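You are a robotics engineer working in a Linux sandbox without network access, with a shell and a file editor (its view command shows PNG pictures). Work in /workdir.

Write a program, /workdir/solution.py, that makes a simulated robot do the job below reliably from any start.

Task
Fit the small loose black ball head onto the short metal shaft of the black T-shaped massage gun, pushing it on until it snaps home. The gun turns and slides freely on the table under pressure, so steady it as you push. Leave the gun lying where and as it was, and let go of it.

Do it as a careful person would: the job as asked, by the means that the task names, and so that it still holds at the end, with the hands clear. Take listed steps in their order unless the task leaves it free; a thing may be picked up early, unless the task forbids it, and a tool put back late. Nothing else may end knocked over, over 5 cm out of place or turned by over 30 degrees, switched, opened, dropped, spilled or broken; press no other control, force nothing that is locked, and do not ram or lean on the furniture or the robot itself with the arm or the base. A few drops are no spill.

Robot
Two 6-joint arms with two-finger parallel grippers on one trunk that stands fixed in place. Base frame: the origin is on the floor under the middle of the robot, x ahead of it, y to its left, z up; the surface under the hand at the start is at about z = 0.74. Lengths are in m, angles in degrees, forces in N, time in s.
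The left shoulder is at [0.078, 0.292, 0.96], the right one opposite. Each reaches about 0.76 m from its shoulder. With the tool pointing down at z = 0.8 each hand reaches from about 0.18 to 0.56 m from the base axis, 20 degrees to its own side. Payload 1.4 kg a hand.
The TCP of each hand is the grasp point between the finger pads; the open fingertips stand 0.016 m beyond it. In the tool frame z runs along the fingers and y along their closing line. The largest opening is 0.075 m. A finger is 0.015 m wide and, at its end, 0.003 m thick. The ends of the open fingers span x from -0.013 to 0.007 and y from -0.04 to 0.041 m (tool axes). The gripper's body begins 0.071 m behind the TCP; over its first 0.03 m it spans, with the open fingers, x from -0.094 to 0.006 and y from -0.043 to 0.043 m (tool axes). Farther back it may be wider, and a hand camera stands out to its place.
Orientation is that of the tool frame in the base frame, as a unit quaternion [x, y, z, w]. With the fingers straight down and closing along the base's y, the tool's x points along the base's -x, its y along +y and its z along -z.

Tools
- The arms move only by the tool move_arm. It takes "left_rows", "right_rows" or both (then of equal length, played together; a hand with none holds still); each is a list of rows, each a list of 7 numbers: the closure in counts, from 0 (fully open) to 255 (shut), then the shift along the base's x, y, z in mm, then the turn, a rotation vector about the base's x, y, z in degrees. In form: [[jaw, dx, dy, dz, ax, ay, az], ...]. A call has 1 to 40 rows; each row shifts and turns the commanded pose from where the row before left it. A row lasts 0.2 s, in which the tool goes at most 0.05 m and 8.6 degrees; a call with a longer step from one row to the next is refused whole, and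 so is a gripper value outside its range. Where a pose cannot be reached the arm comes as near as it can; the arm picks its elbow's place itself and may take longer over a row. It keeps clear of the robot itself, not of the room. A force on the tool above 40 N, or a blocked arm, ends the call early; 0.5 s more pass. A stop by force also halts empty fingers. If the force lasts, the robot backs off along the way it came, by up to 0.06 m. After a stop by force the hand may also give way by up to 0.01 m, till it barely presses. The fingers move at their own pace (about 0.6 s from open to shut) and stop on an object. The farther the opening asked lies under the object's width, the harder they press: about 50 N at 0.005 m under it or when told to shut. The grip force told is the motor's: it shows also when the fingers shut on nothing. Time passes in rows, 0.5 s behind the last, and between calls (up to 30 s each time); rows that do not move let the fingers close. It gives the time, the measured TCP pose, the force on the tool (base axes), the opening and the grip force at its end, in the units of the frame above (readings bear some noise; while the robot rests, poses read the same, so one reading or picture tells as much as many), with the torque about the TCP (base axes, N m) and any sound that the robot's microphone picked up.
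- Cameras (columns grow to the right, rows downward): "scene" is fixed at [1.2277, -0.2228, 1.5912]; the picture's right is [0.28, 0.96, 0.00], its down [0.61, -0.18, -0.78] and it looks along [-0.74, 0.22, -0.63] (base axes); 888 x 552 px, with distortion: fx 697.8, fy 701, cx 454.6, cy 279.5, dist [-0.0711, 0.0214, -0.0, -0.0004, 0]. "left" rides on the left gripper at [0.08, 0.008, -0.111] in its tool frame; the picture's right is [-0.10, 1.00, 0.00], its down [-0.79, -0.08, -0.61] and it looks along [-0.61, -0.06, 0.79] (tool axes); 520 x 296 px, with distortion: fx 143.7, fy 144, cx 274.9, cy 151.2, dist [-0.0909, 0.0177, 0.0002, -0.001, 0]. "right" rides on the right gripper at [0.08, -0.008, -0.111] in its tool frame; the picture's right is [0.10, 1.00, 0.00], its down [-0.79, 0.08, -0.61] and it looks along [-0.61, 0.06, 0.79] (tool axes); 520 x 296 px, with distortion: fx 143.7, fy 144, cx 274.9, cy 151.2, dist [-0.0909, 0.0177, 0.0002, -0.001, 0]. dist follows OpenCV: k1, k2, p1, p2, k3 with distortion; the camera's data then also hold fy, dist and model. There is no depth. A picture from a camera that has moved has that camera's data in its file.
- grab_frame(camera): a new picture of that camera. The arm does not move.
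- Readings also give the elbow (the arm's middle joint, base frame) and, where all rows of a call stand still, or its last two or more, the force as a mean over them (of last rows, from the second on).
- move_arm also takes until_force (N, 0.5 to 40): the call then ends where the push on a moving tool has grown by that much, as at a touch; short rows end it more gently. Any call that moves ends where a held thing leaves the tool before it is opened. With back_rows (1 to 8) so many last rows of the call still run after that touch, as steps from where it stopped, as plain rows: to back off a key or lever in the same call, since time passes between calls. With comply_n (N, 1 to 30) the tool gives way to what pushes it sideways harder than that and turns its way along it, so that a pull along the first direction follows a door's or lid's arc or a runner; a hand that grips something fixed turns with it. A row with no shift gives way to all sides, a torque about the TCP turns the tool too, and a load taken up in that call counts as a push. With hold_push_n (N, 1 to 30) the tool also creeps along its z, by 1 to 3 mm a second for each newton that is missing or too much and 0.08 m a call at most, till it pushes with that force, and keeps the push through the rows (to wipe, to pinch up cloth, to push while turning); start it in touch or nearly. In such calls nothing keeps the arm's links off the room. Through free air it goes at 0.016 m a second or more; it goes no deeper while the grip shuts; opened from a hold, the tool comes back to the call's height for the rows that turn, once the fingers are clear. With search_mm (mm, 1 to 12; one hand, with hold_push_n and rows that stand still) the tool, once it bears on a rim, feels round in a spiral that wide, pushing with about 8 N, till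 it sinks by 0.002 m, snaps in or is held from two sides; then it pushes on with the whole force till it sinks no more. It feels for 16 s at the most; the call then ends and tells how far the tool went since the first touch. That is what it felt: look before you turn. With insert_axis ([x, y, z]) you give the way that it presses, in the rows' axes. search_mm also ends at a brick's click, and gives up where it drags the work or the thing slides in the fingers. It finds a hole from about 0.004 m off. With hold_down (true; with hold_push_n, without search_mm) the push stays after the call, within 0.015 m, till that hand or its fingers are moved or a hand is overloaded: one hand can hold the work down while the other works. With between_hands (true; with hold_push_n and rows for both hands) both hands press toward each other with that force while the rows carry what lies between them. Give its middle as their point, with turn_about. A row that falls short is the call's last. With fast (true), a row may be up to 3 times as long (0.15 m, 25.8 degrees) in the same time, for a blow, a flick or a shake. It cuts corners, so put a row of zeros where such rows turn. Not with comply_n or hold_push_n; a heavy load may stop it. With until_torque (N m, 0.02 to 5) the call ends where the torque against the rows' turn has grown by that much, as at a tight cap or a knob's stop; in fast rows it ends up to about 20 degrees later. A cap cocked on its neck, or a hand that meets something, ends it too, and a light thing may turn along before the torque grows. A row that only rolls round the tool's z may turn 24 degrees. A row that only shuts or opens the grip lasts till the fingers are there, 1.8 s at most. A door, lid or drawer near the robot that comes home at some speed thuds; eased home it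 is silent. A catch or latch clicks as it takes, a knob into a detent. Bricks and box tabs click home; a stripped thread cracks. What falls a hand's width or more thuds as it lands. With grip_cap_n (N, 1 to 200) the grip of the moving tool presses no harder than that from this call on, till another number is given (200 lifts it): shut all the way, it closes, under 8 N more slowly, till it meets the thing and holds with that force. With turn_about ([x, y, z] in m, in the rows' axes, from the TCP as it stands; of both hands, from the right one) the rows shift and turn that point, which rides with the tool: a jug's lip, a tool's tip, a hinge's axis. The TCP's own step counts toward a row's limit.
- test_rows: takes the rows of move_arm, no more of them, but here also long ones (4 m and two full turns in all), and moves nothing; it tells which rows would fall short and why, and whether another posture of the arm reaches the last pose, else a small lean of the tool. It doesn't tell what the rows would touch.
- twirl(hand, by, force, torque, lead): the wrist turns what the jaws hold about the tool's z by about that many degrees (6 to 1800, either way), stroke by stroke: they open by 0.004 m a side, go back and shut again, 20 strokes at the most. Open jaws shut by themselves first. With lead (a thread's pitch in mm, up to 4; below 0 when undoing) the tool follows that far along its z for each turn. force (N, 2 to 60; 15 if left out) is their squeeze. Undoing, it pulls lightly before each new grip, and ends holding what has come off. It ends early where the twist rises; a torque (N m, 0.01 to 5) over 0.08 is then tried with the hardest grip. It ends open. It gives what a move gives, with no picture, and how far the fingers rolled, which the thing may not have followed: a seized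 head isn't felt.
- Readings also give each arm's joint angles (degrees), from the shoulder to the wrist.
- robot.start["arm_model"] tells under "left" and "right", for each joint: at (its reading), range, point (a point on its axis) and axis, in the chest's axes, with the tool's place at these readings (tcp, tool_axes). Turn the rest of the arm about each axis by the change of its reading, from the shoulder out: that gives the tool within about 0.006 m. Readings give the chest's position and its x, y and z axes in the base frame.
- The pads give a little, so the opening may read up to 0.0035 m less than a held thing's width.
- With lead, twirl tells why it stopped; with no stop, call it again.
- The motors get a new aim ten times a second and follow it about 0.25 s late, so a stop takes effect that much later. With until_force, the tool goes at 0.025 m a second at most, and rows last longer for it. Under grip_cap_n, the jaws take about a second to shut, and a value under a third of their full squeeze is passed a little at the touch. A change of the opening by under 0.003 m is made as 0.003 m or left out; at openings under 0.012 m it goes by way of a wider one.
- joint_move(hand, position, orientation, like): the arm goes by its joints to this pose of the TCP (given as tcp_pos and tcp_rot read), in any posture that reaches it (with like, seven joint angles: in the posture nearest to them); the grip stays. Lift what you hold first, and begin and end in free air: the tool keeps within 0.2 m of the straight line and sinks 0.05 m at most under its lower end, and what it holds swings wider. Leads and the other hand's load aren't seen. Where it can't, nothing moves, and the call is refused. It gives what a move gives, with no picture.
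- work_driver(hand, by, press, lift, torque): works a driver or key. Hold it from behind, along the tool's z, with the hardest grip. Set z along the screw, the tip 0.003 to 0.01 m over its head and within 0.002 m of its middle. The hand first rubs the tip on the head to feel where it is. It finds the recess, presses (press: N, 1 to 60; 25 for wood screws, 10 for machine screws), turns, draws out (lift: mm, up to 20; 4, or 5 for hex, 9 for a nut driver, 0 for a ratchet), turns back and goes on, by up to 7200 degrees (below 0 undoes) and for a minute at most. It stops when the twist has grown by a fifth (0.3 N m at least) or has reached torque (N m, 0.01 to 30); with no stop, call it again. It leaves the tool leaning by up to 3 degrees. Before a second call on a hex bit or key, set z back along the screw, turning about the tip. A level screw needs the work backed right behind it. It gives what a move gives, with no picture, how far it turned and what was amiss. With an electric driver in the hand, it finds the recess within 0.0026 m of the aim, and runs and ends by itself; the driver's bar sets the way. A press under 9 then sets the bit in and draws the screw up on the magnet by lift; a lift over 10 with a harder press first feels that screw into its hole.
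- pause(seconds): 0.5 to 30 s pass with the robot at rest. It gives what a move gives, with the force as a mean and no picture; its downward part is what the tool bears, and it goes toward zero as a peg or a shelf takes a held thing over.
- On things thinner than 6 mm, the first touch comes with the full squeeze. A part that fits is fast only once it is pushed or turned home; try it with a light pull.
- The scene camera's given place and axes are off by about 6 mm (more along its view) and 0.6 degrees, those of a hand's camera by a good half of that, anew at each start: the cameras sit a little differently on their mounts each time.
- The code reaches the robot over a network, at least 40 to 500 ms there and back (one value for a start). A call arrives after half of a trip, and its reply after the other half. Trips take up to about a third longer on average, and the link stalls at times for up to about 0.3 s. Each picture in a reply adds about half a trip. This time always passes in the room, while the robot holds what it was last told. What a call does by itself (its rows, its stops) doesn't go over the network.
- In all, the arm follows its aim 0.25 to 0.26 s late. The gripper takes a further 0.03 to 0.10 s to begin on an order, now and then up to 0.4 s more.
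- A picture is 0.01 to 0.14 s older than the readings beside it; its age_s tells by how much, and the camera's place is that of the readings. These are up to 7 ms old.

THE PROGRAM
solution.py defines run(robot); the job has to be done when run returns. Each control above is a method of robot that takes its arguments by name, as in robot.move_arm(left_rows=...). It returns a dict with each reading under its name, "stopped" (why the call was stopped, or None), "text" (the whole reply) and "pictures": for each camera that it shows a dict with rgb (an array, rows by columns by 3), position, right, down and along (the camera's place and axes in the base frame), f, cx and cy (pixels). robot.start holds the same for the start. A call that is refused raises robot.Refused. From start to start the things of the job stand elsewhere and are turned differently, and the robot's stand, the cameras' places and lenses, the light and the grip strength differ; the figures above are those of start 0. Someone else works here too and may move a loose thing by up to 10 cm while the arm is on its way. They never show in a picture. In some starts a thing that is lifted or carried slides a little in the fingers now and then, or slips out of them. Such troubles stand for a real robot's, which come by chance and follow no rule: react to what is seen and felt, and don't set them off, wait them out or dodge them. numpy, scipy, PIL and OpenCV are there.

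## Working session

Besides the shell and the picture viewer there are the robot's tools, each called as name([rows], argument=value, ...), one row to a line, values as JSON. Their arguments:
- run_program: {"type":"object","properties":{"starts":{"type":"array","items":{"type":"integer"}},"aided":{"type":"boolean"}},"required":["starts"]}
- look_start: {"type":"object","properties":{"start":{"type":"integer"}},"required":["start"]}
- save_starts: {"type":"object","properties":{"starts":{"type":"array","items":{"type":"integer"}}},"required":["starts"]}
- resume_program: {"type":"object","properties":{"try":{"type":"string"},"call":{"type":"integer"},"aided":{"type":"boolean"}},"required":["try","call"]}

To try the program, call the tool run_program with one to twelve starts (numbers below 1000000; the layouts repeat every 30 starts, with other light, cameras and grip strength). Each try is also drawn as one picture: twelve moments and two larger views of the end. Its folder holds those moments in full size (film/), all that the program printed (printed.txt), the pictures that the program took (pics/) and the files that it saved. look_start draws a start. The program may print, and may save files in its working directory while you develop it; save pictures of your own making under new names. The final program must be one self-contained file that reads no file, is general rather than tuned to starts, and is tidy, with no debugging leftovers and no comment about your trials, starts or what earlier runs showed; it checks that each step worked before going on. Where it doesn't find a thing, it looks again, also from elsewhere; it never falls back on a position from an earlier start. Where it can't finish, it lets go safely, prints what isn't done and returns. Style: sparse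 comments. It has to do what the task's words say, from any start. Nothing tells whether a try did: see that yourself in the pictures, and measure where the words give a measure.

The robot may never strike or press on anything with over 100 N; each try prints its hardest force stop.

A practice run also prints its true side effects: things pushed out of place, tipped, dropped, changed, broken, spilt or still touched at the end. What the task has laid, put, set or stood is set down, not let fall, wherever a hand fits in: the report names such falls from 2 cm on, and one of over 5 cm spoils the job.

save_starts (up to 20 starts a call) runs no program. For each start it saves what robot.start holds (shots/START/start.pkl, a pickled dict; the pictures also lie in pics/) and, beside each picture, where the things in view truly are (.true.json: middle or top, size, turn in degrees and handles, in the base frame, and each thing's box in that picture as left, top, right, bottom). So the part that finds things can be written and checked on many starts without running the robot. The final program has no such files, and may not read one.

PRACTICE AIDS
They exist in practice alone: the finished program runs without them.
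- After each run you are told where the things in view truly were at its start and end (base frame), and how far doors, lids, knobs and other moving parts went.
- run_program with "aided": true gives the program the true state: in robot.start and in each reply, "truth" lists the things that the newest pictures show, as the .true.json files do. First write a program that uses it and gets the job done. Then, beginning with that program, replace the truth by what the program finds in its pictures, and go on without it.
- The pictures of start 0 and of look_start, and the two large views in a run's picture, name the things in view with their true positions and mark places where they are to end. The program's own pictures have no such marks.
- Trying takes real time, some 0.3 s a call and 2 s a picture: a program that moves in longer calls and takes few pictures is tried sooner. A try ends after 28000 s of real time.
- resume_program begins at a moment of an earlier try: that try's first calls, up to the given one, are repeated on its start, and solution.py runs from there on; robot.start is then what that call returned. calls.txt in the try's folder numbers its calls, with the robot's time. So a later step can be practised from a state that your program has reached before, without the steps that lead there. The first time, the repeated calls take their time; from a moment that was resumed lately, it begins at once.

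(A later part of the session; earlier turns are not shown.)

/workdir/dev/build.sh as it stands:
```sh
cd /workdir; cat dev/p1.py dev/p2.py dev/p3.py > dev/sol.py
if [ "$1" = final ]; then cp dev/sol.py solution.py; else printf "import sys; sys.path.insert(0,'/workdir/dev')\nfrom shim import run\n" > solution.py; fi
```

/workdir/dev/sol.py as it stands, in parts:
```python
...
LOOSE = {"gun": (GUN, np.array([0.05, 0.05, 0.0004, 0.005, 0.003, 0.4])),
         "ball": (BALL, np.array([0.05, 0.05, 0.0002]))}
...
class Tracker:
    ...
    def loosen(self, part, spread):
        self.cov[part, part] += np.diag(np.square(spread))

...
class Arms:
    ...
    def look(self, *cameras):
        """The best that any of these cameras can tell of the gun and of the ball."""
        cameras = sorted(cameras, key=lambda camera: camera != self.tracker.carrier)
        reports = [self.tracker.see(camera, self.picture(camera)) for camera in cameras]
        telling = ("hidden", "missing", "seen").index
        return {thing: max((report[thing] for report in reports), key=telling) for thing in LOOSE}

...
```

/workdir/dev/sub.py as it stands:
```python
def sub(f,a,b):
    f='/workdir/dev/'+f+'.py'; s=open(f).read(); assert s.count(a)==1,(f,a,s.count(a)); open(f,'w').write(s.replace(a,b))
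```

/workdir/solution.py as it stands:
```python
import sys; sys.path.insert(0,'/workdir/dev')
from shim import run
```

```bash
cd /workdir/dev; sed -n 320,432p p1.py; cat /tmp/f.sh; cat shim.py
```

```text
    """

    def __init__(self, start):
        self.state = np.r_[WORK_SPOT, np.zeros(4), WORK_SPOT, np.zeros(40)]
        self.cov = np.diag(np.r_[LOOSE["gun"][1], LOOSE["ball"][1], [0.008] * 3, [0.6 * DEG] * 3,
                                 HAND_SPREAD, HAND_SPREAD, [0.003] * 6, [0.3] * 3, JOINT_SPREAD, JOINT_SPREAD] ** 2)
        self.known, self.gripped, self.bearer = set(), set(), None
        self.read, self.gap, self.force, self.mount, self.levers, self.droop = ({} for _ in range(6))
        self.follow(start)
        for hand in HANDS:
            view, (position, axes) = View(start["pictures"][hand]), self.read[hand]
            self.mount[hand] = (view.position - position) @ axes, axes.T @ view.axes

    @property
    def carrier(self):
        return self.bearer if self.bearer in HANDS else None

    def frame(self, thing, state=None):
        """Position and axes of the gun, the ball or a hand's tool."""
        state = self.state if state is None else state
        if thing == "gun":
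            axes = rot(state[5] * UP) @ rot([state[3], state[4], 0])
            return state[:3] - axes @ GUN_MIDDLE, axes
        if thing == "ball":
            position, axes = self.frame(self.bearer, state) if self.bearer else (np.zeros(3), np.eye(3))
            return position + axes @ state[BALL], np.eye(3)
        position, axes = self.read[thing]
        error = self.pose_error(thing, state)
        return position + error[:3], rot(error[3:]) @ axes

    def pose_error(self, hand, state):
        return state[POSE_ERROR[hand]] + self.levers[hand] @ (state[JOINT_ERROR[hand]] + self.droop[hand])

    def ball_on_gun(self):
        origin, axes = self.frame("gun")
        return (self.frame("ball")[0] - origin) @ axes

    def as_read(self, hand, position, axes):
        error = self.pose_error(hand, self.state)
        return position - error[:3], rot(-error[3:]) @ axes

    def joints(self, hand):
        return inverse(hand, *self.read[hand])

    def follow(self, reply):
        for hand in HANDS:
            self.gap[hand], self.force[hand] = reply[hand + "_finger_gap"], np.array(reply[hand + "_wrist_force"])
            axes = Rotation.from_quat(reply[hand + "_tcp_rot"]).as_matrix()
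            self.moved_to(hand, np.array(reply[hand + "_tcp_pos"]), axes)

    def moved_to(self, hand, position, axes):
        before = self.read.get(hand, (position, axes))
        motion = np.r_[position - before[0], rotvec(axes @ before[1].T)]
        shift, angle = size(motion[:3]), size(motion[3:])
        if hand == self.carrier and size(self.ball_on_gun() - SEAT) < 0.005:
            # Once the shaft holds the ball, the joints flex and the hand makes only a part of the motion read.
            self.cov[POSE_ERROR[hand], POSE_ERROR[hand]] += np.outer(motion, motion) * 0.4 / max(1, shift / 0.01) ** 2
        play = np.clip(0.4 * shift, 0.0001, 0.0006)
        drift = np.repeat([size([play, 0.02 * shift, 0.008 * angle]), size([4 * play, 0.1 * shift, 0.04 * angle])], 3)
        drift = np.minimum(drift, 0.95 * HAND_SPREAD)
        keep = np.ones(len(self.state))
        keep[POSE_ERROR[hand]] = np.sqrt(1 - (drift / HAND_SPREAD) ** 2)
        self.state, self.cov = self.state * keep, self.cov * np.outer(keep, keep)
        self.loosen(POSE_ERROR[hand], drift)
        self.read[hand] = position, axes
        self.levers[hand], self.droop[hand] = jacobian(hand, self.joints(hand)), droop(hand, self.joints(hand))

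    def loosen(self, part, spread):
        self.cov[part, part] += np.diag(np.square(spread))

    def unsettle(self, much):
        """Allow for the hands and what they grip to have given way."""
        for hand in HANDS:
            self.loosen(POSE_ERROR[hand], much * np.repeat([0.0007, 0.003], 3))
        if "gun" in self.gripped:
            self.loosen(GUN, much * np.array([0.0007, 0.0007, 0.0003, 0.004, 0.007, 0.007]))
        if "ball" in self.gripped:
            self.loosen(BALL, much * np.array([0.0005, 0.0001, 0.0005]))

    def reset(self, part, value, spread):
        self.state[part] = value
        self.cov[part, :] = self.cov[:, part] = 0
        self.loosen(part, spread)

    def take_ball(self, hand):
        def in_tool(state):
            position, axes = self.frame(hand, state)
            return np.r_[state[GUN], (self.frame("ball", state)[0] - position) @ axes, state[BALL.stop:]]
        slope = derivative(in_tool, self.state)
        self.state, self.cov, self.bearer = in_tool(self.state), slope @ self.cov @ slope.T, hand
        self.loosen(BALL, [0.0007] * 3)
        self.reset(slice(7, 8), 0, [0.0003])
        self.gripped.add("ball")

    def seat_ball(self, play):
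        self.bearer = "gun"
        self.reset(BALL, SEAT, [play] * 3)

    def lose_ball(self):
        self.reset(BALL, self.frame("ball")[0], LOOSE["ball"][1])
        self.bearer = None
        self.gripped.discard("ball")
        self.known.discard("ball")

    def settle_gun(self, play):
        """Take the gun to lie flat on the table, having shifted by about `play`."""
        self.loosen(GUN, play * np.array([1, 1, 0, 0, 0, 10]))
        self.reset(slice(2, 5), on_table("gun", self.state)[2:5], play * np.array([0.3, 4, 4]))

    def carry_gun(self, hand, before):
        """Let the gun follow the hand that has slid it, whose frame was `before`."""
        position, axes = self.frame(hand)
        self.state[:2] = (position + axes @ before[1].T @ (self.state[:3] - before[0]))[:2]
awk '/^# (plan|roll|draw|suppose|put_ball|fetch|regrip|give| no plan)|^## trouble in (take|fit|leave|fetch)/{print} /^# press 3 5|^# fit_ball|^# release_ball/{getline n; print $0, substr(n,1,10), substr(n,index(n,"true"))} /!!/{print substr($0,1,12), substr($0,index($0,"!!"),120)}' runs/$1/log.txt | cut -c1-150
import sys,pickle,time,traceback,os,copy,numpy as np
import sol
from sol import *
np.set_printoptions(precision=1,suppress=True,linewidth=250,sign=' ')
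LOG=open('log.txt','w',buffering=1); EV=[]; GUNS=[]; S={'n':0,'clock':0,'truth':{},'depth':0}
def log(*a): print(*a,file=LOG)
def desc(R):
    hd=(np.degrees(np.arctan2(-R[0,1],R[1,1]))+180)%360
    return f'{hd:.0f}/{np.degrees(np.arcsin(-R[2,0])):.0f}/{np.degrees(np.arcsin(R[2,1])):.0f}'
def truth_of(T):
    g,b=T.get('massage gun'),T.get('ball head')
    if not g or not b: return None
    G=turn(g['yaw']*DEG); t=np.array(g['centre'])+G@[.046,.047,.001]
    return t,G,np.array(b['centre']),b['tilt'],g['tilt']
def line(k,T):
    t=truth_of(T); o=f'est{k.ball_on_gun()*1000}'
    if t:
        f=k.frame('gun'); o+=f' true{(t[2]-t[0])@t[1]*1000} tilt{t[3]}/{t[4]} dg{(f[0]-t[0])*1000}{np.degrees(rotvec(f[1]@t[1].T))[2]:.1f} db{(k.frame("ball")[0]-t[2])*1000}'
    return o
class Proxy:
    Refused=Exception
    def __init__(s,r): s.r=r; s.start=r.start; s.Refused=r.Refused; s.note(r.start)
    def note(s,r):
        for t in r.get('truth') or []: S['truth'][t['name']]=t
        S['clock']=r.get('clock',S['clock'])
    def __getattr__(s,n):
        def f(**k):
            r=getattr(s.r,n)(**k); S['n']+=1; s.note(r)
            if n=='grab_frame' and r.get('heard'): log('      grab !!',r['heard'])
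            t=S['truth'].get('massage gun')
            if t and n!='grab_frame': GUNS.append((S['n'],*t['centre'][:2],t['yaw'],t['foot_top_z'][1]))
            if n!='grab_frame':
                ex={a:v for a,v in r.items() if not a.startswith(('left_tcp','right_tcp','chest')) and not a.endswith(('_force','mean force','_torque','_gap','joint angles','_elbow',"tool's z of")) and a not in('text','clock','truth','pictures') and 'stops so far' not in a and v}
                hs=[h for h in HANDS if h+'_rows' in k or k.get('hand')==h]; t=truth_of(S['truth'])
                log(f"  {S['n']:3d} {S['clock']:5.1f} {n[:4]}",*[f"{h[0]}{len(k.get(h+'_rows',[]))} p{np.array(r[h+'_tcp_pos'])*1000} F{np.array(r.get(h+'_mean force',r[h+'_wrist_force']))} g{r[h+'_finger_gap']*1000:.1f}" for h in hs],f'true{(t[2]-t[0])@t[1]*1000} t{t[3]}' if t else '',('!!',ex) if ex else '')
            return r
        return f
def record(name):
    f=getattr(Tracker,name)
    def g(s,*a):
        top=S['depth']==0; S['depth']+=1
        try: r=f(s,*a)
        finally: S['depth']-=1
        if top:
            if name=='follow': a=({k:v for k,v in a[0].items() if k not in('pictures','text')},)
            EV.append((name,a,dict(S['truth']),S['n'],set(s.gripped)))
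            if name=='touch_table': log('   !! touch',a[0],r)
            if name=='see':
                l=([f[2:] for f in S.pop('fits',[]) if f[0] is s.state]+[(0,{})])[0]; log(f"L {S['n']:3d} {a[0][:5]:5s} {r['gun'][0]}{r['ball'][0]} c{l[0]:.0f}",' '.join(f'{t[0]}{v[0]*100:.0f}/{v[1]*100:.0f}' for t,v in l[1].items()),line(s,S['truth']))
        return r
    setattr(Tracker,name,g)
for n in('follow','see','calibrate','take_ball','seat_ball','lose_ball','settle_gun','loosen','reset','carry_gun','touch_table','unsettle'): record(n)
_fit=Tracker.fit
def fit(s,*a):
    r=_fit(s,*a); S.setdefault('fits',[]).append(r); return r
Tracker.fit=fit
def announce(name):
    f=getattr(Job,name)
    def g(s,*a,**k):
        log('#',name,*[np.round(np.array(x)*1000,1) if isinstance(x,(list,np.ndarray)) and np.ndim(x)==1 and not isinstance(x[0],str) else x for x in a if not callable(x) and not isinstance(x,(dict,tuple)) and not (isinstance(x,list) and isinstance(x[0],tuple)) and np.ndim(x)<2])
        try: return f(s,*a,**k)
        except Trouble as e: log('## trouble in',name,e); raise
    setattr(Job,name,g)
for n in 'survey suppose_toppled regrip_ball seek_shaft fetch_ball take_both fit_ball release_ball release_gun leave_gun bring_ball press locate close_in put_ball_back back_off slide_gun give_up step_aside clear_hands draw_gun_near'.split():
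    if hasattr(Job,n): announce(n)
_plan=Planner.plan
def plan(s,*a,**k):
    t0=time.time(); p=_plan(s,*a,**k)
    if np.isinf(p['cost']): log('#  no plan'); return p
    log(f"# plan {p['cost']:.2f} carrier {p['carrier']} hold {p['hold'][0][:2]*1000} {desc(p['hold'][1])} pick {desc(p['pick'])} {'slide'+str(np.r_[(p['place'][0]+p['place'][1]@GUN_MIDDLE-s.tracker.state[:3])[:2]*1000,rotvec(p['place'][1]@s.tracker.frame('gun')[1].T)[2]/DEG].round().astype(int)) if p['place'] else ''} {time.time()-t0:.1f}s"); return p
Planner.plan=plan
def run(robot):
    try: sol.run(Proxy(robot))
    except Exception: traceback.print_exc(file=LOG); print(traceback.format_exc()[-400:])
    finally:
        b=S['truth'].get('ball head'); log('GUNS',GUNS); b and log('BALLZ',b['foot_top_z'])
        log('END',S['n'],S['clock'],truth_of(S['truth']) and ((lambda t:((t[2]-t[0])@t[1]*1000,t[3]))(truth_of(S['truth']))))
        pickle.dump((robot.start,EV),open('events.pkl','wb'))
_fr=Job.follow_roll
def fr(s):
    l=s.ball_left; _fr(s); b=S['truth'].get('ball head')
    if l is not None: log('# roll',(s.tracker.frame('ball')[0]-l)*1000,'believed tilt',round(np.degrees(np.arccos(s.ball_axes[2,2]))),'true',b and b['tilt'])
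Job.follow_roll=fr
```

```bash
cd /workdir; ls runs | tail -15; ls runs/066_start139; head -70 runs/066_start139/log.txt | cut -c1-220
```

```text
065_start138
065_start160
065_start163
066_start139
066_start140
066_start142
066_start143
066_start144
066_start145
066_start146
066_start147
066_start148
066_start149
066_start150
066_start193
calls.txt
events.pkl
film
film.png
log.txt
pics
printed.txt
solution.py
L   0 scene ss c1 g80/100 b100/100 est[-202.    94.7   -7.7] true[-203.5   93.    -6. ] tilt0/1 dg[-15.2  -1.   -0. ]0.4 db[-16.   -0.8   0. ]
L   0 left  ss c9 g76/81 b100/100 l66/66 est[-201.9   94.9   -7.9] true[-203.5   93.    -6. ] tilt0/1 dg[-3.8  0.4 -0.1]0.2 db[-5.7  0.1 -0. ]
L   0 right ss c6 g28/31 b100/100 r62/77 est[-202.    95.    -7.9] true[-203.5   93.    -6. ] tilt0/1 dg[-4.  -2.8 -0. ]0.2 db[-5.9 -3.2  0. ]
# survey
    1   6.2 move l5 p[  360.2   300.6  1026.9] F[ 0.3 -0.7 -1.4] g75.0 true[-203.5   93.    -6. ] t0 
    2   8.6 move r9 p[ 360.  -300.7 1027.5] F[ 4.4  1.1  1.9] g75.0 true[-203.5   93.    -6. ] t0 
L   3 left  ss c2 g95/100 b100/100 l98/100 est[-202.2   94.9   -7.8] true[-203.5   93.    -6. ] tilt0/1 dg[-1.8 -2.8 -0.1]0.1 db[-3.9 -3.4  0. ]
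L   4 right ss c4 g100/100 b100/100 r68/100 est[-202.3   94.6   -7.5] true[-203.5   93.    -6. ] tilt0/1 dg[-2.8 -1.9 -0.2]-0.2 db[-5.4 -2.7  0.1]
L   5 scene ss c0 g81/100 b100/100 est[-202.2   94.6   -7.5] true[-203.5   93.    -6. ] tilt0/1 dg[-2.9 -2.  -0.2]-0.1 db[-5.4 -2.6  0.1]
# take_both
# fetch_ball
# locate gun
L   6 scene ss c0 g80/100 b100/100 est[-202.2   94.6   -7.4] true[-203.5   93.    -6. ] tilt0/1 dg[-2.9 -2.  -0.2]-0.1 db[-5.4 -2.6  0.1]
# locate ball
L   7 scene ss c0 g80/100 b100/100 est[-202.2   94.6   -7.4] true[-203.5   93.    -6. ] tilt0/1 dg[-2.9 -2.  -0.2]-0.1 db[-5.3 -2.6  0.1]
# plan 1.54 carrier right hold [-60. -42.] 90/-0/0 pick 320/-30/0 slide[  0   0  40] 1.1s
# close_in right ball [-1.   0.   8.5] [ 2.   0.7  1.6]
    8  16.6 move r22 p[461.7 -60.9 827.3] F[-3.3 -2.   2.5] g75.0 true[-203.5   93.    -6. ] t0 
L   9 right ss c8 g52/57 b100/100 r86/100 est[-202.1   94.6   -7.5] true[-203.5   93.    -6. ] tilt0/1 dg[-6.2 -2.9 -0. ]-0.0 db[-8.5 -3.3  0. ]
   10  18.3 move r4 p[463.  -51.6 829. ] F[ 1.4  0.8  0.9] g75.0 true[-203.5   93.    -6. ] t0 
L  11 right ss c4 g38/40 b100/100 r86/100 est[-202.2   94.5   -7.6] true[-203.5   93.    -6. ] tilt0/1 dg[-6.4 -3.  -0. ]-0.0 db[-8.6 -3.4  0. ]
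   12  20.3 move r6 p[458.6 -53.  804. ] F[ 0.8  0.5  1.4] g75.0 true[-203.5   93.    -6. ] t0 
L  13 right ss c2 g51/56 b100/100 r86/100 est[-202.2   94.4   -7.8] true[-203.5   93.    -6. ] tilt0/1 dg[-6.8 -3.1  0. ]-0.0 db[-9.  -3.4 -0. ]
   14  22.1 move r5 p[458.3 -52.7 781.1] F[ 0.2  0.1  1.7] g75.0 true[-203.5   93.    -6. ] t0 
L  15 right ss c1 g44/55 b100/100 r86/100 est[-202.2   94.2   -7.8] true[-203.5   93.    -6. ] tilt0/1 dg[-6.9 -3.1  0. ]-0.1 db[-9.  -3.4 -0. ]
   16  23.4 move r1 p[456.8 -53.9 778.6] F[-0.6 -1.5  1.2] g55.0 true[-203.5   93.    -6. ] t0 
   17  24.8 move r4 p[458.3 -50.  773.2] F[ 0.2  0.9  0.7] g55.0 true[-203.5   93.    -6. ] t0 
   18  26.2 move r4 p[459.7 -51.6 773. ] F[-0.8 -0.   1.1] g55.0 true[-203.5   93.    -6. ] t0 
L  19 right ss c5 g43/57 b96/100 est[-202.1   94.2   -7.7] true[-203.5   93.    -6. ] tilt0/1 dg[-6.7 -3.3  0. ]-0.1 db[-8.9 -3.6  0. ]
   20  27.8 move r4 p[459.4 -53.6 772.4] F[-1.9 -1.7  1.7] g55.0 true[-203.5   93.    -6. ] t0 
L  21 right ss c1 g44/57 b100/100 est[-202.1   94.1   -7.7] true[-203.5   93.    -6. ] tilt0/1 dg[-6.7 -3.4  0. ]-0.1 db[-8.9 -3.5  0. ]
   22  28.9 move r1 p[459.  -54.3 771.7] F[-3.2 -3.6  2. ] g46.0 true[-203.5   93.    -6. ] t0 
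   23  30.3 move r4 p[461.2 -53.7 770.6] F[ 0.4  1.4  0.8] g46.0 true[-203.5   93.    -6. ] t0 
   24  31.7 move r4 p[461.3 -55.1 769.3] F[-0.7  0.1  1. ] g46.0 true[-203.5   93.    -6. ] t0 
L  25 right ss c1 g44/57 b100/100 est[-202.    94.    -7.6] true[-203.5   93.    -6. ] tilt0/1 dg[-6.6 -3.4  0. ]-0.1 db[-8.8 -3.4  0. ]
   26  33.4 move r4 p[460.2 -55.9 768. ] F[ 1.1  1.7  0.7] g46.0 true[-203.5   93.    -6. ] t0 
   27  34.8 move r4 p[459.8 -56.  768. ] F[-2.1 -2.1  0.6] g46.0 true[-203.5   93.    -6. ] t0 
   28  36.1 move r4 p[460.4 -54.7 769.3] F[-1.6 -1.8  1.3] g46.0 true[-203.5   93.    -6. ] t0 
L  29 right ss c2 g43/57 b100/100 est[-202.    93.9   -7.5] true[-203.5   93.    -6. ] tilt0/1 dg[-6.7 -3.5  0. ]-0.1 db[-8.8 -3.4  0. ]
   30  37.4 move r1 p[461.  -54.  769.6] F[-0.1  0.1  0.3] g24.8 true[-203.6   91.6   -6. ] t2 
   31  39.2 move r5 p[457.1 -58.1 819.8] F[-2.6 -3.3 -0.2] g24.8 true[-203.2   97.3   44. ] t0 
L  32 right ss c2 g53/56 b46/46 est[-200.8   99.5   41.2] true[-203.2   97.3   44. ] tilt0/1 dg[-6.7 -3.6  0.1]-0.1 db[-9.6 -3.2 -1.1]
# locate gun
L  33 scene ss c1 g81/100 b31/31 est[-201.    99.8   41.8] true[-203.2   97.3   44. ] tilt0/1 dg[-6.6 -3.4  0.1]-0.0 db[-9.5 -3.4 -0.7]
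# plan 1.64 carrier right hold [-60.8 -42.5] 89/-5/8 pick 319/-28/-2 slide[  0   0  40] 0.5s
# close_in left gun [ 0.  0.  6.] [ 2.5  1.5  2.5]
   34  43.2 move r8 p[ 443.4 -135.6  914.5] F[ 3.   3.3 -0.6] g24.8 true[-239.7  163.6  140. ] t0 
   35  46.0 move l11 p[ 446.2  137.8  828.7] F[-3.1  1.3 -0.8] g75.0 true[-241.6  232.7  140. ] t0 
L  36 left  sh c1 g78/85 l70/70 est[-243.   243.   134.3] true[-242.8  251.3  140. ] tilt0/1 dg[ -9.7 -12.3   0.1]-1.0 db[-8.2 -4.4 -0.7]
   37  47.2 move l1 p[ 446.2  137.9  828.6] F[-5.4  1.9  0.4] g75.0 true[-243.7  257.1  140. ] t0 
# locate gun
L  38 scene sh c18 g53/72 est[-245.1  259.3  133.7] true[-243.7  257.1  140. ] tilt0/1 dg[-6.7 -2.9  0.1]-0.8 db[-10.   -3.5  -0.7]
# plan 1.88 carrier right hold [-60. -42.] 90/-0/0 pick 319/-28/-2 slide[-29 -76  40] 0.4s
# close_in left gun [ 0.  0.  6.] [ 2.5  1.5  2.5]
   39  49.5 move l4 p[ 493.7  205.1  819.6] F[ 0.8 -0.1 -0.7] g75.0 true[-243.7  257.1  140. ] t0 
L  40 left  sh c0 g93/100 l100/100 est[-246.2  277.8  133.6] true[-243.7  257.1  140. ] tilt0/1 dg[  3.4  12.    0. ]-0.6 db[-10.1  -3.5  -0.7]
   41  51.5 move l6 p[ 505.7  208.8  806.1] F[-0.8 -0.4  1.7] g75.0 true[-243.7  257.1  140. ] t0 
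   42  53.1 move l5 p[ 501.1  212.   791.8] F[ 0.3 -0.8  1.3] g75.0 true[-243.7  257.1  140. ] t0 
L  43 left  sh c0 g81/100 l100/100 est[-246.3  278.1  133.5] true[-243.7  257.1  140. ] tilt0/1 dg[  3.5  12.    0. ]-0.6 db[-10.2  -3.8  -0.8]
   44  54.5 move l1 p[ 499.9  212.5  789.8] F[-4.4 -0.3  0.6] g63.9 true[-243.7  257.1  140. ] t0 
   45  56.2 move l6 p[ 503.1  211.2  768.1] F[ 0.2 -0.1  2.1] g63.9 true[-243.7  257.1  140. ] t0 
   46  57.6 move l4 p[ 502.1  210.6  766.2] F[-1.6  0.3  1.4] g63.9 true[-243.7  257.1  140. ] t0 
L  47 left  sh c4 g74/100 est[-246.5  277.9  133.3] true[-243.7  257.1  140. ] tilt0/1 dg[  3.4  11.6   0.1]-0.7 db[-10.3  -4.   -0.7]
   48  59.3 move l1 p[ 501.4  210.4  763.6] F[ 0.3  0.4  1.3] g36.6 true[-243.7  257.1  140. ] t0 
L  49 left  sh c0 g48/72 est[-246.   279.   132.9] true[-243.7  257.1  140. ] tilt0/1 dg[  3.   11.8   0. ]-0.4 db[-10.3  -4.1  -0.7]
# slide_gun 0.012
# step_aside right
   50  63.7 move l17 p[ 461.9  130.4  762.6] F[ 4.9  0.6  1.7] g36.6 true[-47. 227. 140.] t0 
L  51 left  sh c0 g48/71 est[-38.3 239.4 134.5] true[-47. 227. 140.] tilt0/1 dg[ 1.4  6.7  0.1]-0.8 db[-10.5  -3.3  -0.5]
L  52 scene sh c20 g56/75 est[-48.2 230.2 134.6] true[-47. 227. 140.] tilt0/1 dg[-6.8 -2.1  0.6]-1.0 db[-9.4 -3.5 -0.5]
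```

```bash
cd /workdir/dev; cat replay.py; cat sub.py; cat > /tmp/e.py <<'EOF'
from sub import sub
sub('p1', """        self.state, self.cov = belief
        self.known.update(things)
""", """        self.state, self.cov = belief
        for thing in self.known.intersection(anew):  # it was moved, and may not have come to rest yet
            self.loosen(LOOSE[thing][0], 0.2 * LOOSE[thing][1])
        self.known.update(things)
""")
sub('p3', """        lay = self.gun
        self.gun_rest = self.gun_rest or lay
""", """        self.look("scene")
        lay = self.gun
        self.gun_rest = self.gun_rest or lay
""")
EOF
PYTHONPATH=. python /tmp/e.py; bash build.sh
```

```text
"""replay.py [-v] RUNGLOB... : feed recorded events to the tracker in p1.py"""
import sys,pickle,glob,time,os,numpy as np
os.environ['OMP_NUM_THREADS']='1'
exec(open(os.environ.get('P1','/workdir/dev/p1.py')).read())
np.set_printoptions(precision=1,suppress=True,linewidth=250,sign=' ')
_fit=Tracker.fit
def fit(s,*a):
    r=_fit(s,*a); s.fits=getattr(s,'fits',[])+[r]; return r
Tracker.fit=fit
V='-v' in sys.argv; N=[int(a[2:]) for a in sys.argv if a.startswith('-n')]
for d in [d for p in sys.argv[1:] if p[0]!='-' for d in sorted(glob.glob(f'/workdir/runs/{p}'))]:
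    st,EV=pickle.load(open(d+'/events.pkl','rb')); k=Tracker(st); E=[]; t0=time.time(); miss=0; ns=0; Q=[]
    for name,a,T,n,g in EV:
        if N and n>N[0]: break
        if name=='follow' and n==0: continue
        if name in('see','follow'): k.gripped=set(g)
        k.fits=[]; r=getattr(k,name)(*a); k.last=([f[2:] for f in k.fits if f[0] is k.state]+[(0,{})])[0]
        if name=='see' and 'gun' in k.last[1]: Q.append((k.last[1]['gun'][0]/k.last[1]['gun'][1],k.last[0]))
        if name=='see' and 'massage gun' in T and 'ball head' in T:
            gn,b=T['massage gun'],T['ball head']; G=turn(gn['yaw']*DEG); t=np.array(gn['centre'])+G@[.046,.047,.001]
            true=(np.array(b['centre'])-t)@G*1000; e=k.ball_on_gun()*1000-true; f=k.frame('gun'); ns+=1
            miss+=sum(v=='missing' for v in r.values())
            if k.carrier==a[0] and size(true-[28,0,0])<30 and 'gun' in g: E.append(e)
            if V: print(f"{n:3d} {a[0][:5]:5s} {r['gun'][0]}{r['ball'][0]} c{k.last[0]:.0f}",' '.join(f'{t[0]}{v[0]*100:.0f}/{v[1]*100:.0f}' for t,v in k.last[1].items()),f'true{true} err{e} dg{(f[0]-t)*1000}{np.degrees(rotvec(f[1]@G.T))[2]:.1f}')
    E=np.array(E).reshape(-1,3)
    print(os.path.basename(d),f'n{len(E)} missing{miss}',*(['mean',E.mean(0),'max',abs(E).max(0)] if len(E) else []),f'{(time.time()-t0)/ns:.2f}s gun{len(Q)}/{ns} share{np.mean(Q,0)[0]:.2f} clash{np.mean(Q,0)[1]:.1f}')
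def sub(f,a,b):
    f='/workdir/dev/'+f+'.py'; s=open(f).read(); assert s.count(a)==1,(f,a,s.count(a)); open(f,'w').write(s.replace(a,b))
```

```bash
cd /workdir/dev; python replay.py -v -n70 066_start139 | tail -22 | cut -c1-170
```

```text
 29 right ss c2 g43/57 b100/100 true[-203.5   93.    -6. ] err[ 1.5  0.8 -1.5] dg[-6.7 -3.5  0. ]-0.1
 32 right ss c2 g53/56 b46/46 true[-203.2   97.3   44. ] err[ 2.4  2.3 -2.8] dg[-6.7 -3.6  0.1]-0.1
 33 scene ss c1 g81/100 b31/31 true[-203.2   97.3   44. ] err[ 2.2  2.6 -2.2] dg[-6.6 -3.4  0.1]-0.0
 36 left  sh c1 g78/85 l70/70 true[-242.8  251.3  140. ] err[-0.2 -8.3 -5.7] dg[ -9.7 -12.3   0.1]-1.0
 38 scene ss c3 g55/80 b21/21 true[-243.7  257.1  140. ] err[ 0.3  2.3 -6.5] dg[-4.7 -3.8  0.1]-0.7
 40 left  sh c3 g92/100 l100/100 true[-243.7  257.1  140. ] err[ 0.4  2.6 -6.7] dg[-3.6 -4.1  0.1]-0.7
 43 left  sh c0 g80/100 l100/100 true[-243.7  257.1  140. ] err[ 0.4  2.8 -6.8] dg[-3.5 -4.1  0.1]-0.7
 47 left  sh c2 g74/100 true[-243.7  257.1  140. ] err[ 0.3  3.1 -6.8] dg[-3.3 -4.2  0.1]-0.7
 49 left  sh c0 g48/72 true[-243.7  257.1  140. ] err[ 0.7  4.3 -7.3] dg[-3.6 -3.9  0.1]-0.5
 51 left  sh c11 g48/71 true[-47. 227. 140.] err[ 1.8 -4.3 -5.5] dg[-1.9 -9.1  0. ]-1.2
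 52 scene ss c9 g56/75 b21/21 true[-47. 227. 140.] err[-0.5  2.  -5.7] dg[-4.5 -3.7  0.6]-0.9
 54 right ss c5 g37/48 b48/48 true[ 48.  10.  40.] err[ 0.1  1.7 -0.6] dg[-5.8 -4.3  0.4]-0.9
 55 left  ss c0 g48/71 b40/50 true[ 48.  10.  40.] err[-0.1  1.4  0. ] dg[-5.9 -4.6  0.4]-0.9
 56 scene ss c3 g56/75 b17/19 true[ 48.  10.  40.] err[-0.1  1.5 -0.4] dg[-5.8 -4.6  0.4]-0.9
 58 right ss c1 g34/44 b46/46 true[47. -5. 24.] err[-0.3  0.6 -0.2] dg[-5.9 -4.9  0.4]-0.9
 61 right ss c6 g27/43 b52/52 true[39. -1.  1.] err[-0.2  0.6 -0.4] dg[-5.8 -5.1  0.4]-0.9
 62 left  ss c1 g48/71 b56/56 true[39. -1.  1.] err[-0.1  0.7  0.3] dg[-5.8 -5.2  0.3]-0.9
 63 scene ss c0 g49/71 b10/10 true[39. -1.  1.] err[-0.1  0.7  0.3] dg[-5.8 -5.3  0.4]-0.9
 65 right ss c0 g28/45 b44/44 true[29.  0. -1.] err[-0.2  0.5  1.1] dg[-5.8 -5.3  0.4]-0.9
 66 left  ss c1 g44/71 b33/42 true[ 29.   0.   0.] err[-0.2  0.3  0.4] dg[-5.7 -5.2  0.3]-0.9
 70 left  ss c1 g46/71 b83/90 true[ 29.   0.   0.] err[-0.2  0.3  0.5] dg[-5.8 -5.3  0.3]-0.8
066_start139 n2 missing0 mean [-0.2  0.5  0.4] max [ 0.2  0.6  1.1] 0.23s gun36/36 share0.79 clash2.7
```

```bash
cd /workdir/dev; bash build.sh final; cd ..; awk 'length>120{print FILENAME": "FNR": "length}' solution.py; python -m pyflakes solution.py 2>&1 | head; python - <<'EOF'
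import ast,re,collections
src=open('/workdir/solution.py').read(); t=ast.parse(src)
names=collections.Counter(re.findall(r'[A-Za-z_]\w*',src))
defs=set()
for n in ast.walk(t):
    if isinstance(n,(ast.FunctionDef,ast.ClassDef)): defs.add(n.name)
    if isinstance(n,ast.Name) and isinstance(n.ctx,ast.Store): defs.add(n.id)
    if isinstance(n,ast.Attribute) and isinstance(n.ctx,ast.Store): defs.add(n.attr)
    if isinstance(n,ast.alias): defs.add(n.asname or n.name)
print([d for d in defs if names[d]<2])
for f in ast.walk(t):
    if isinstance(f,ast.FunctionDef):
        st={n.id for n in ast.walk(f) if isinstance(n,ast.Name) and isinstance(n.ctx,ast.Store)}|{a.arg for a in f.args.args}
        ld={n.id for n in ast.walk(f) if isinstance(n,ast.Name) and isinstance(n.ctx,ast.Load)}
        if st-ld-{'_','self'}: print(f.name,st-ld-{'_','self'})
EOF
grep -n "print\|open(\|truth\|import" solution.py; wc -l solution.py
```

```text
python3.13: No module named pyflakes
['run']
6:from contextlib import suppress
7:from itertools import product
9:import cv2
10:import numpy as np
11:from scipy.ndimage import binary_opening, distance_transform_edt, map_coordinates
12:from scipy.spatial.distance import cdist
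13:from scipy.spatial.transform import Rotation
1521:    print(f"Not done: {'the gun is not back in place' if job.snapped else 'the ball head is not fitted'} ({reason}).")
1521 solution.py
```

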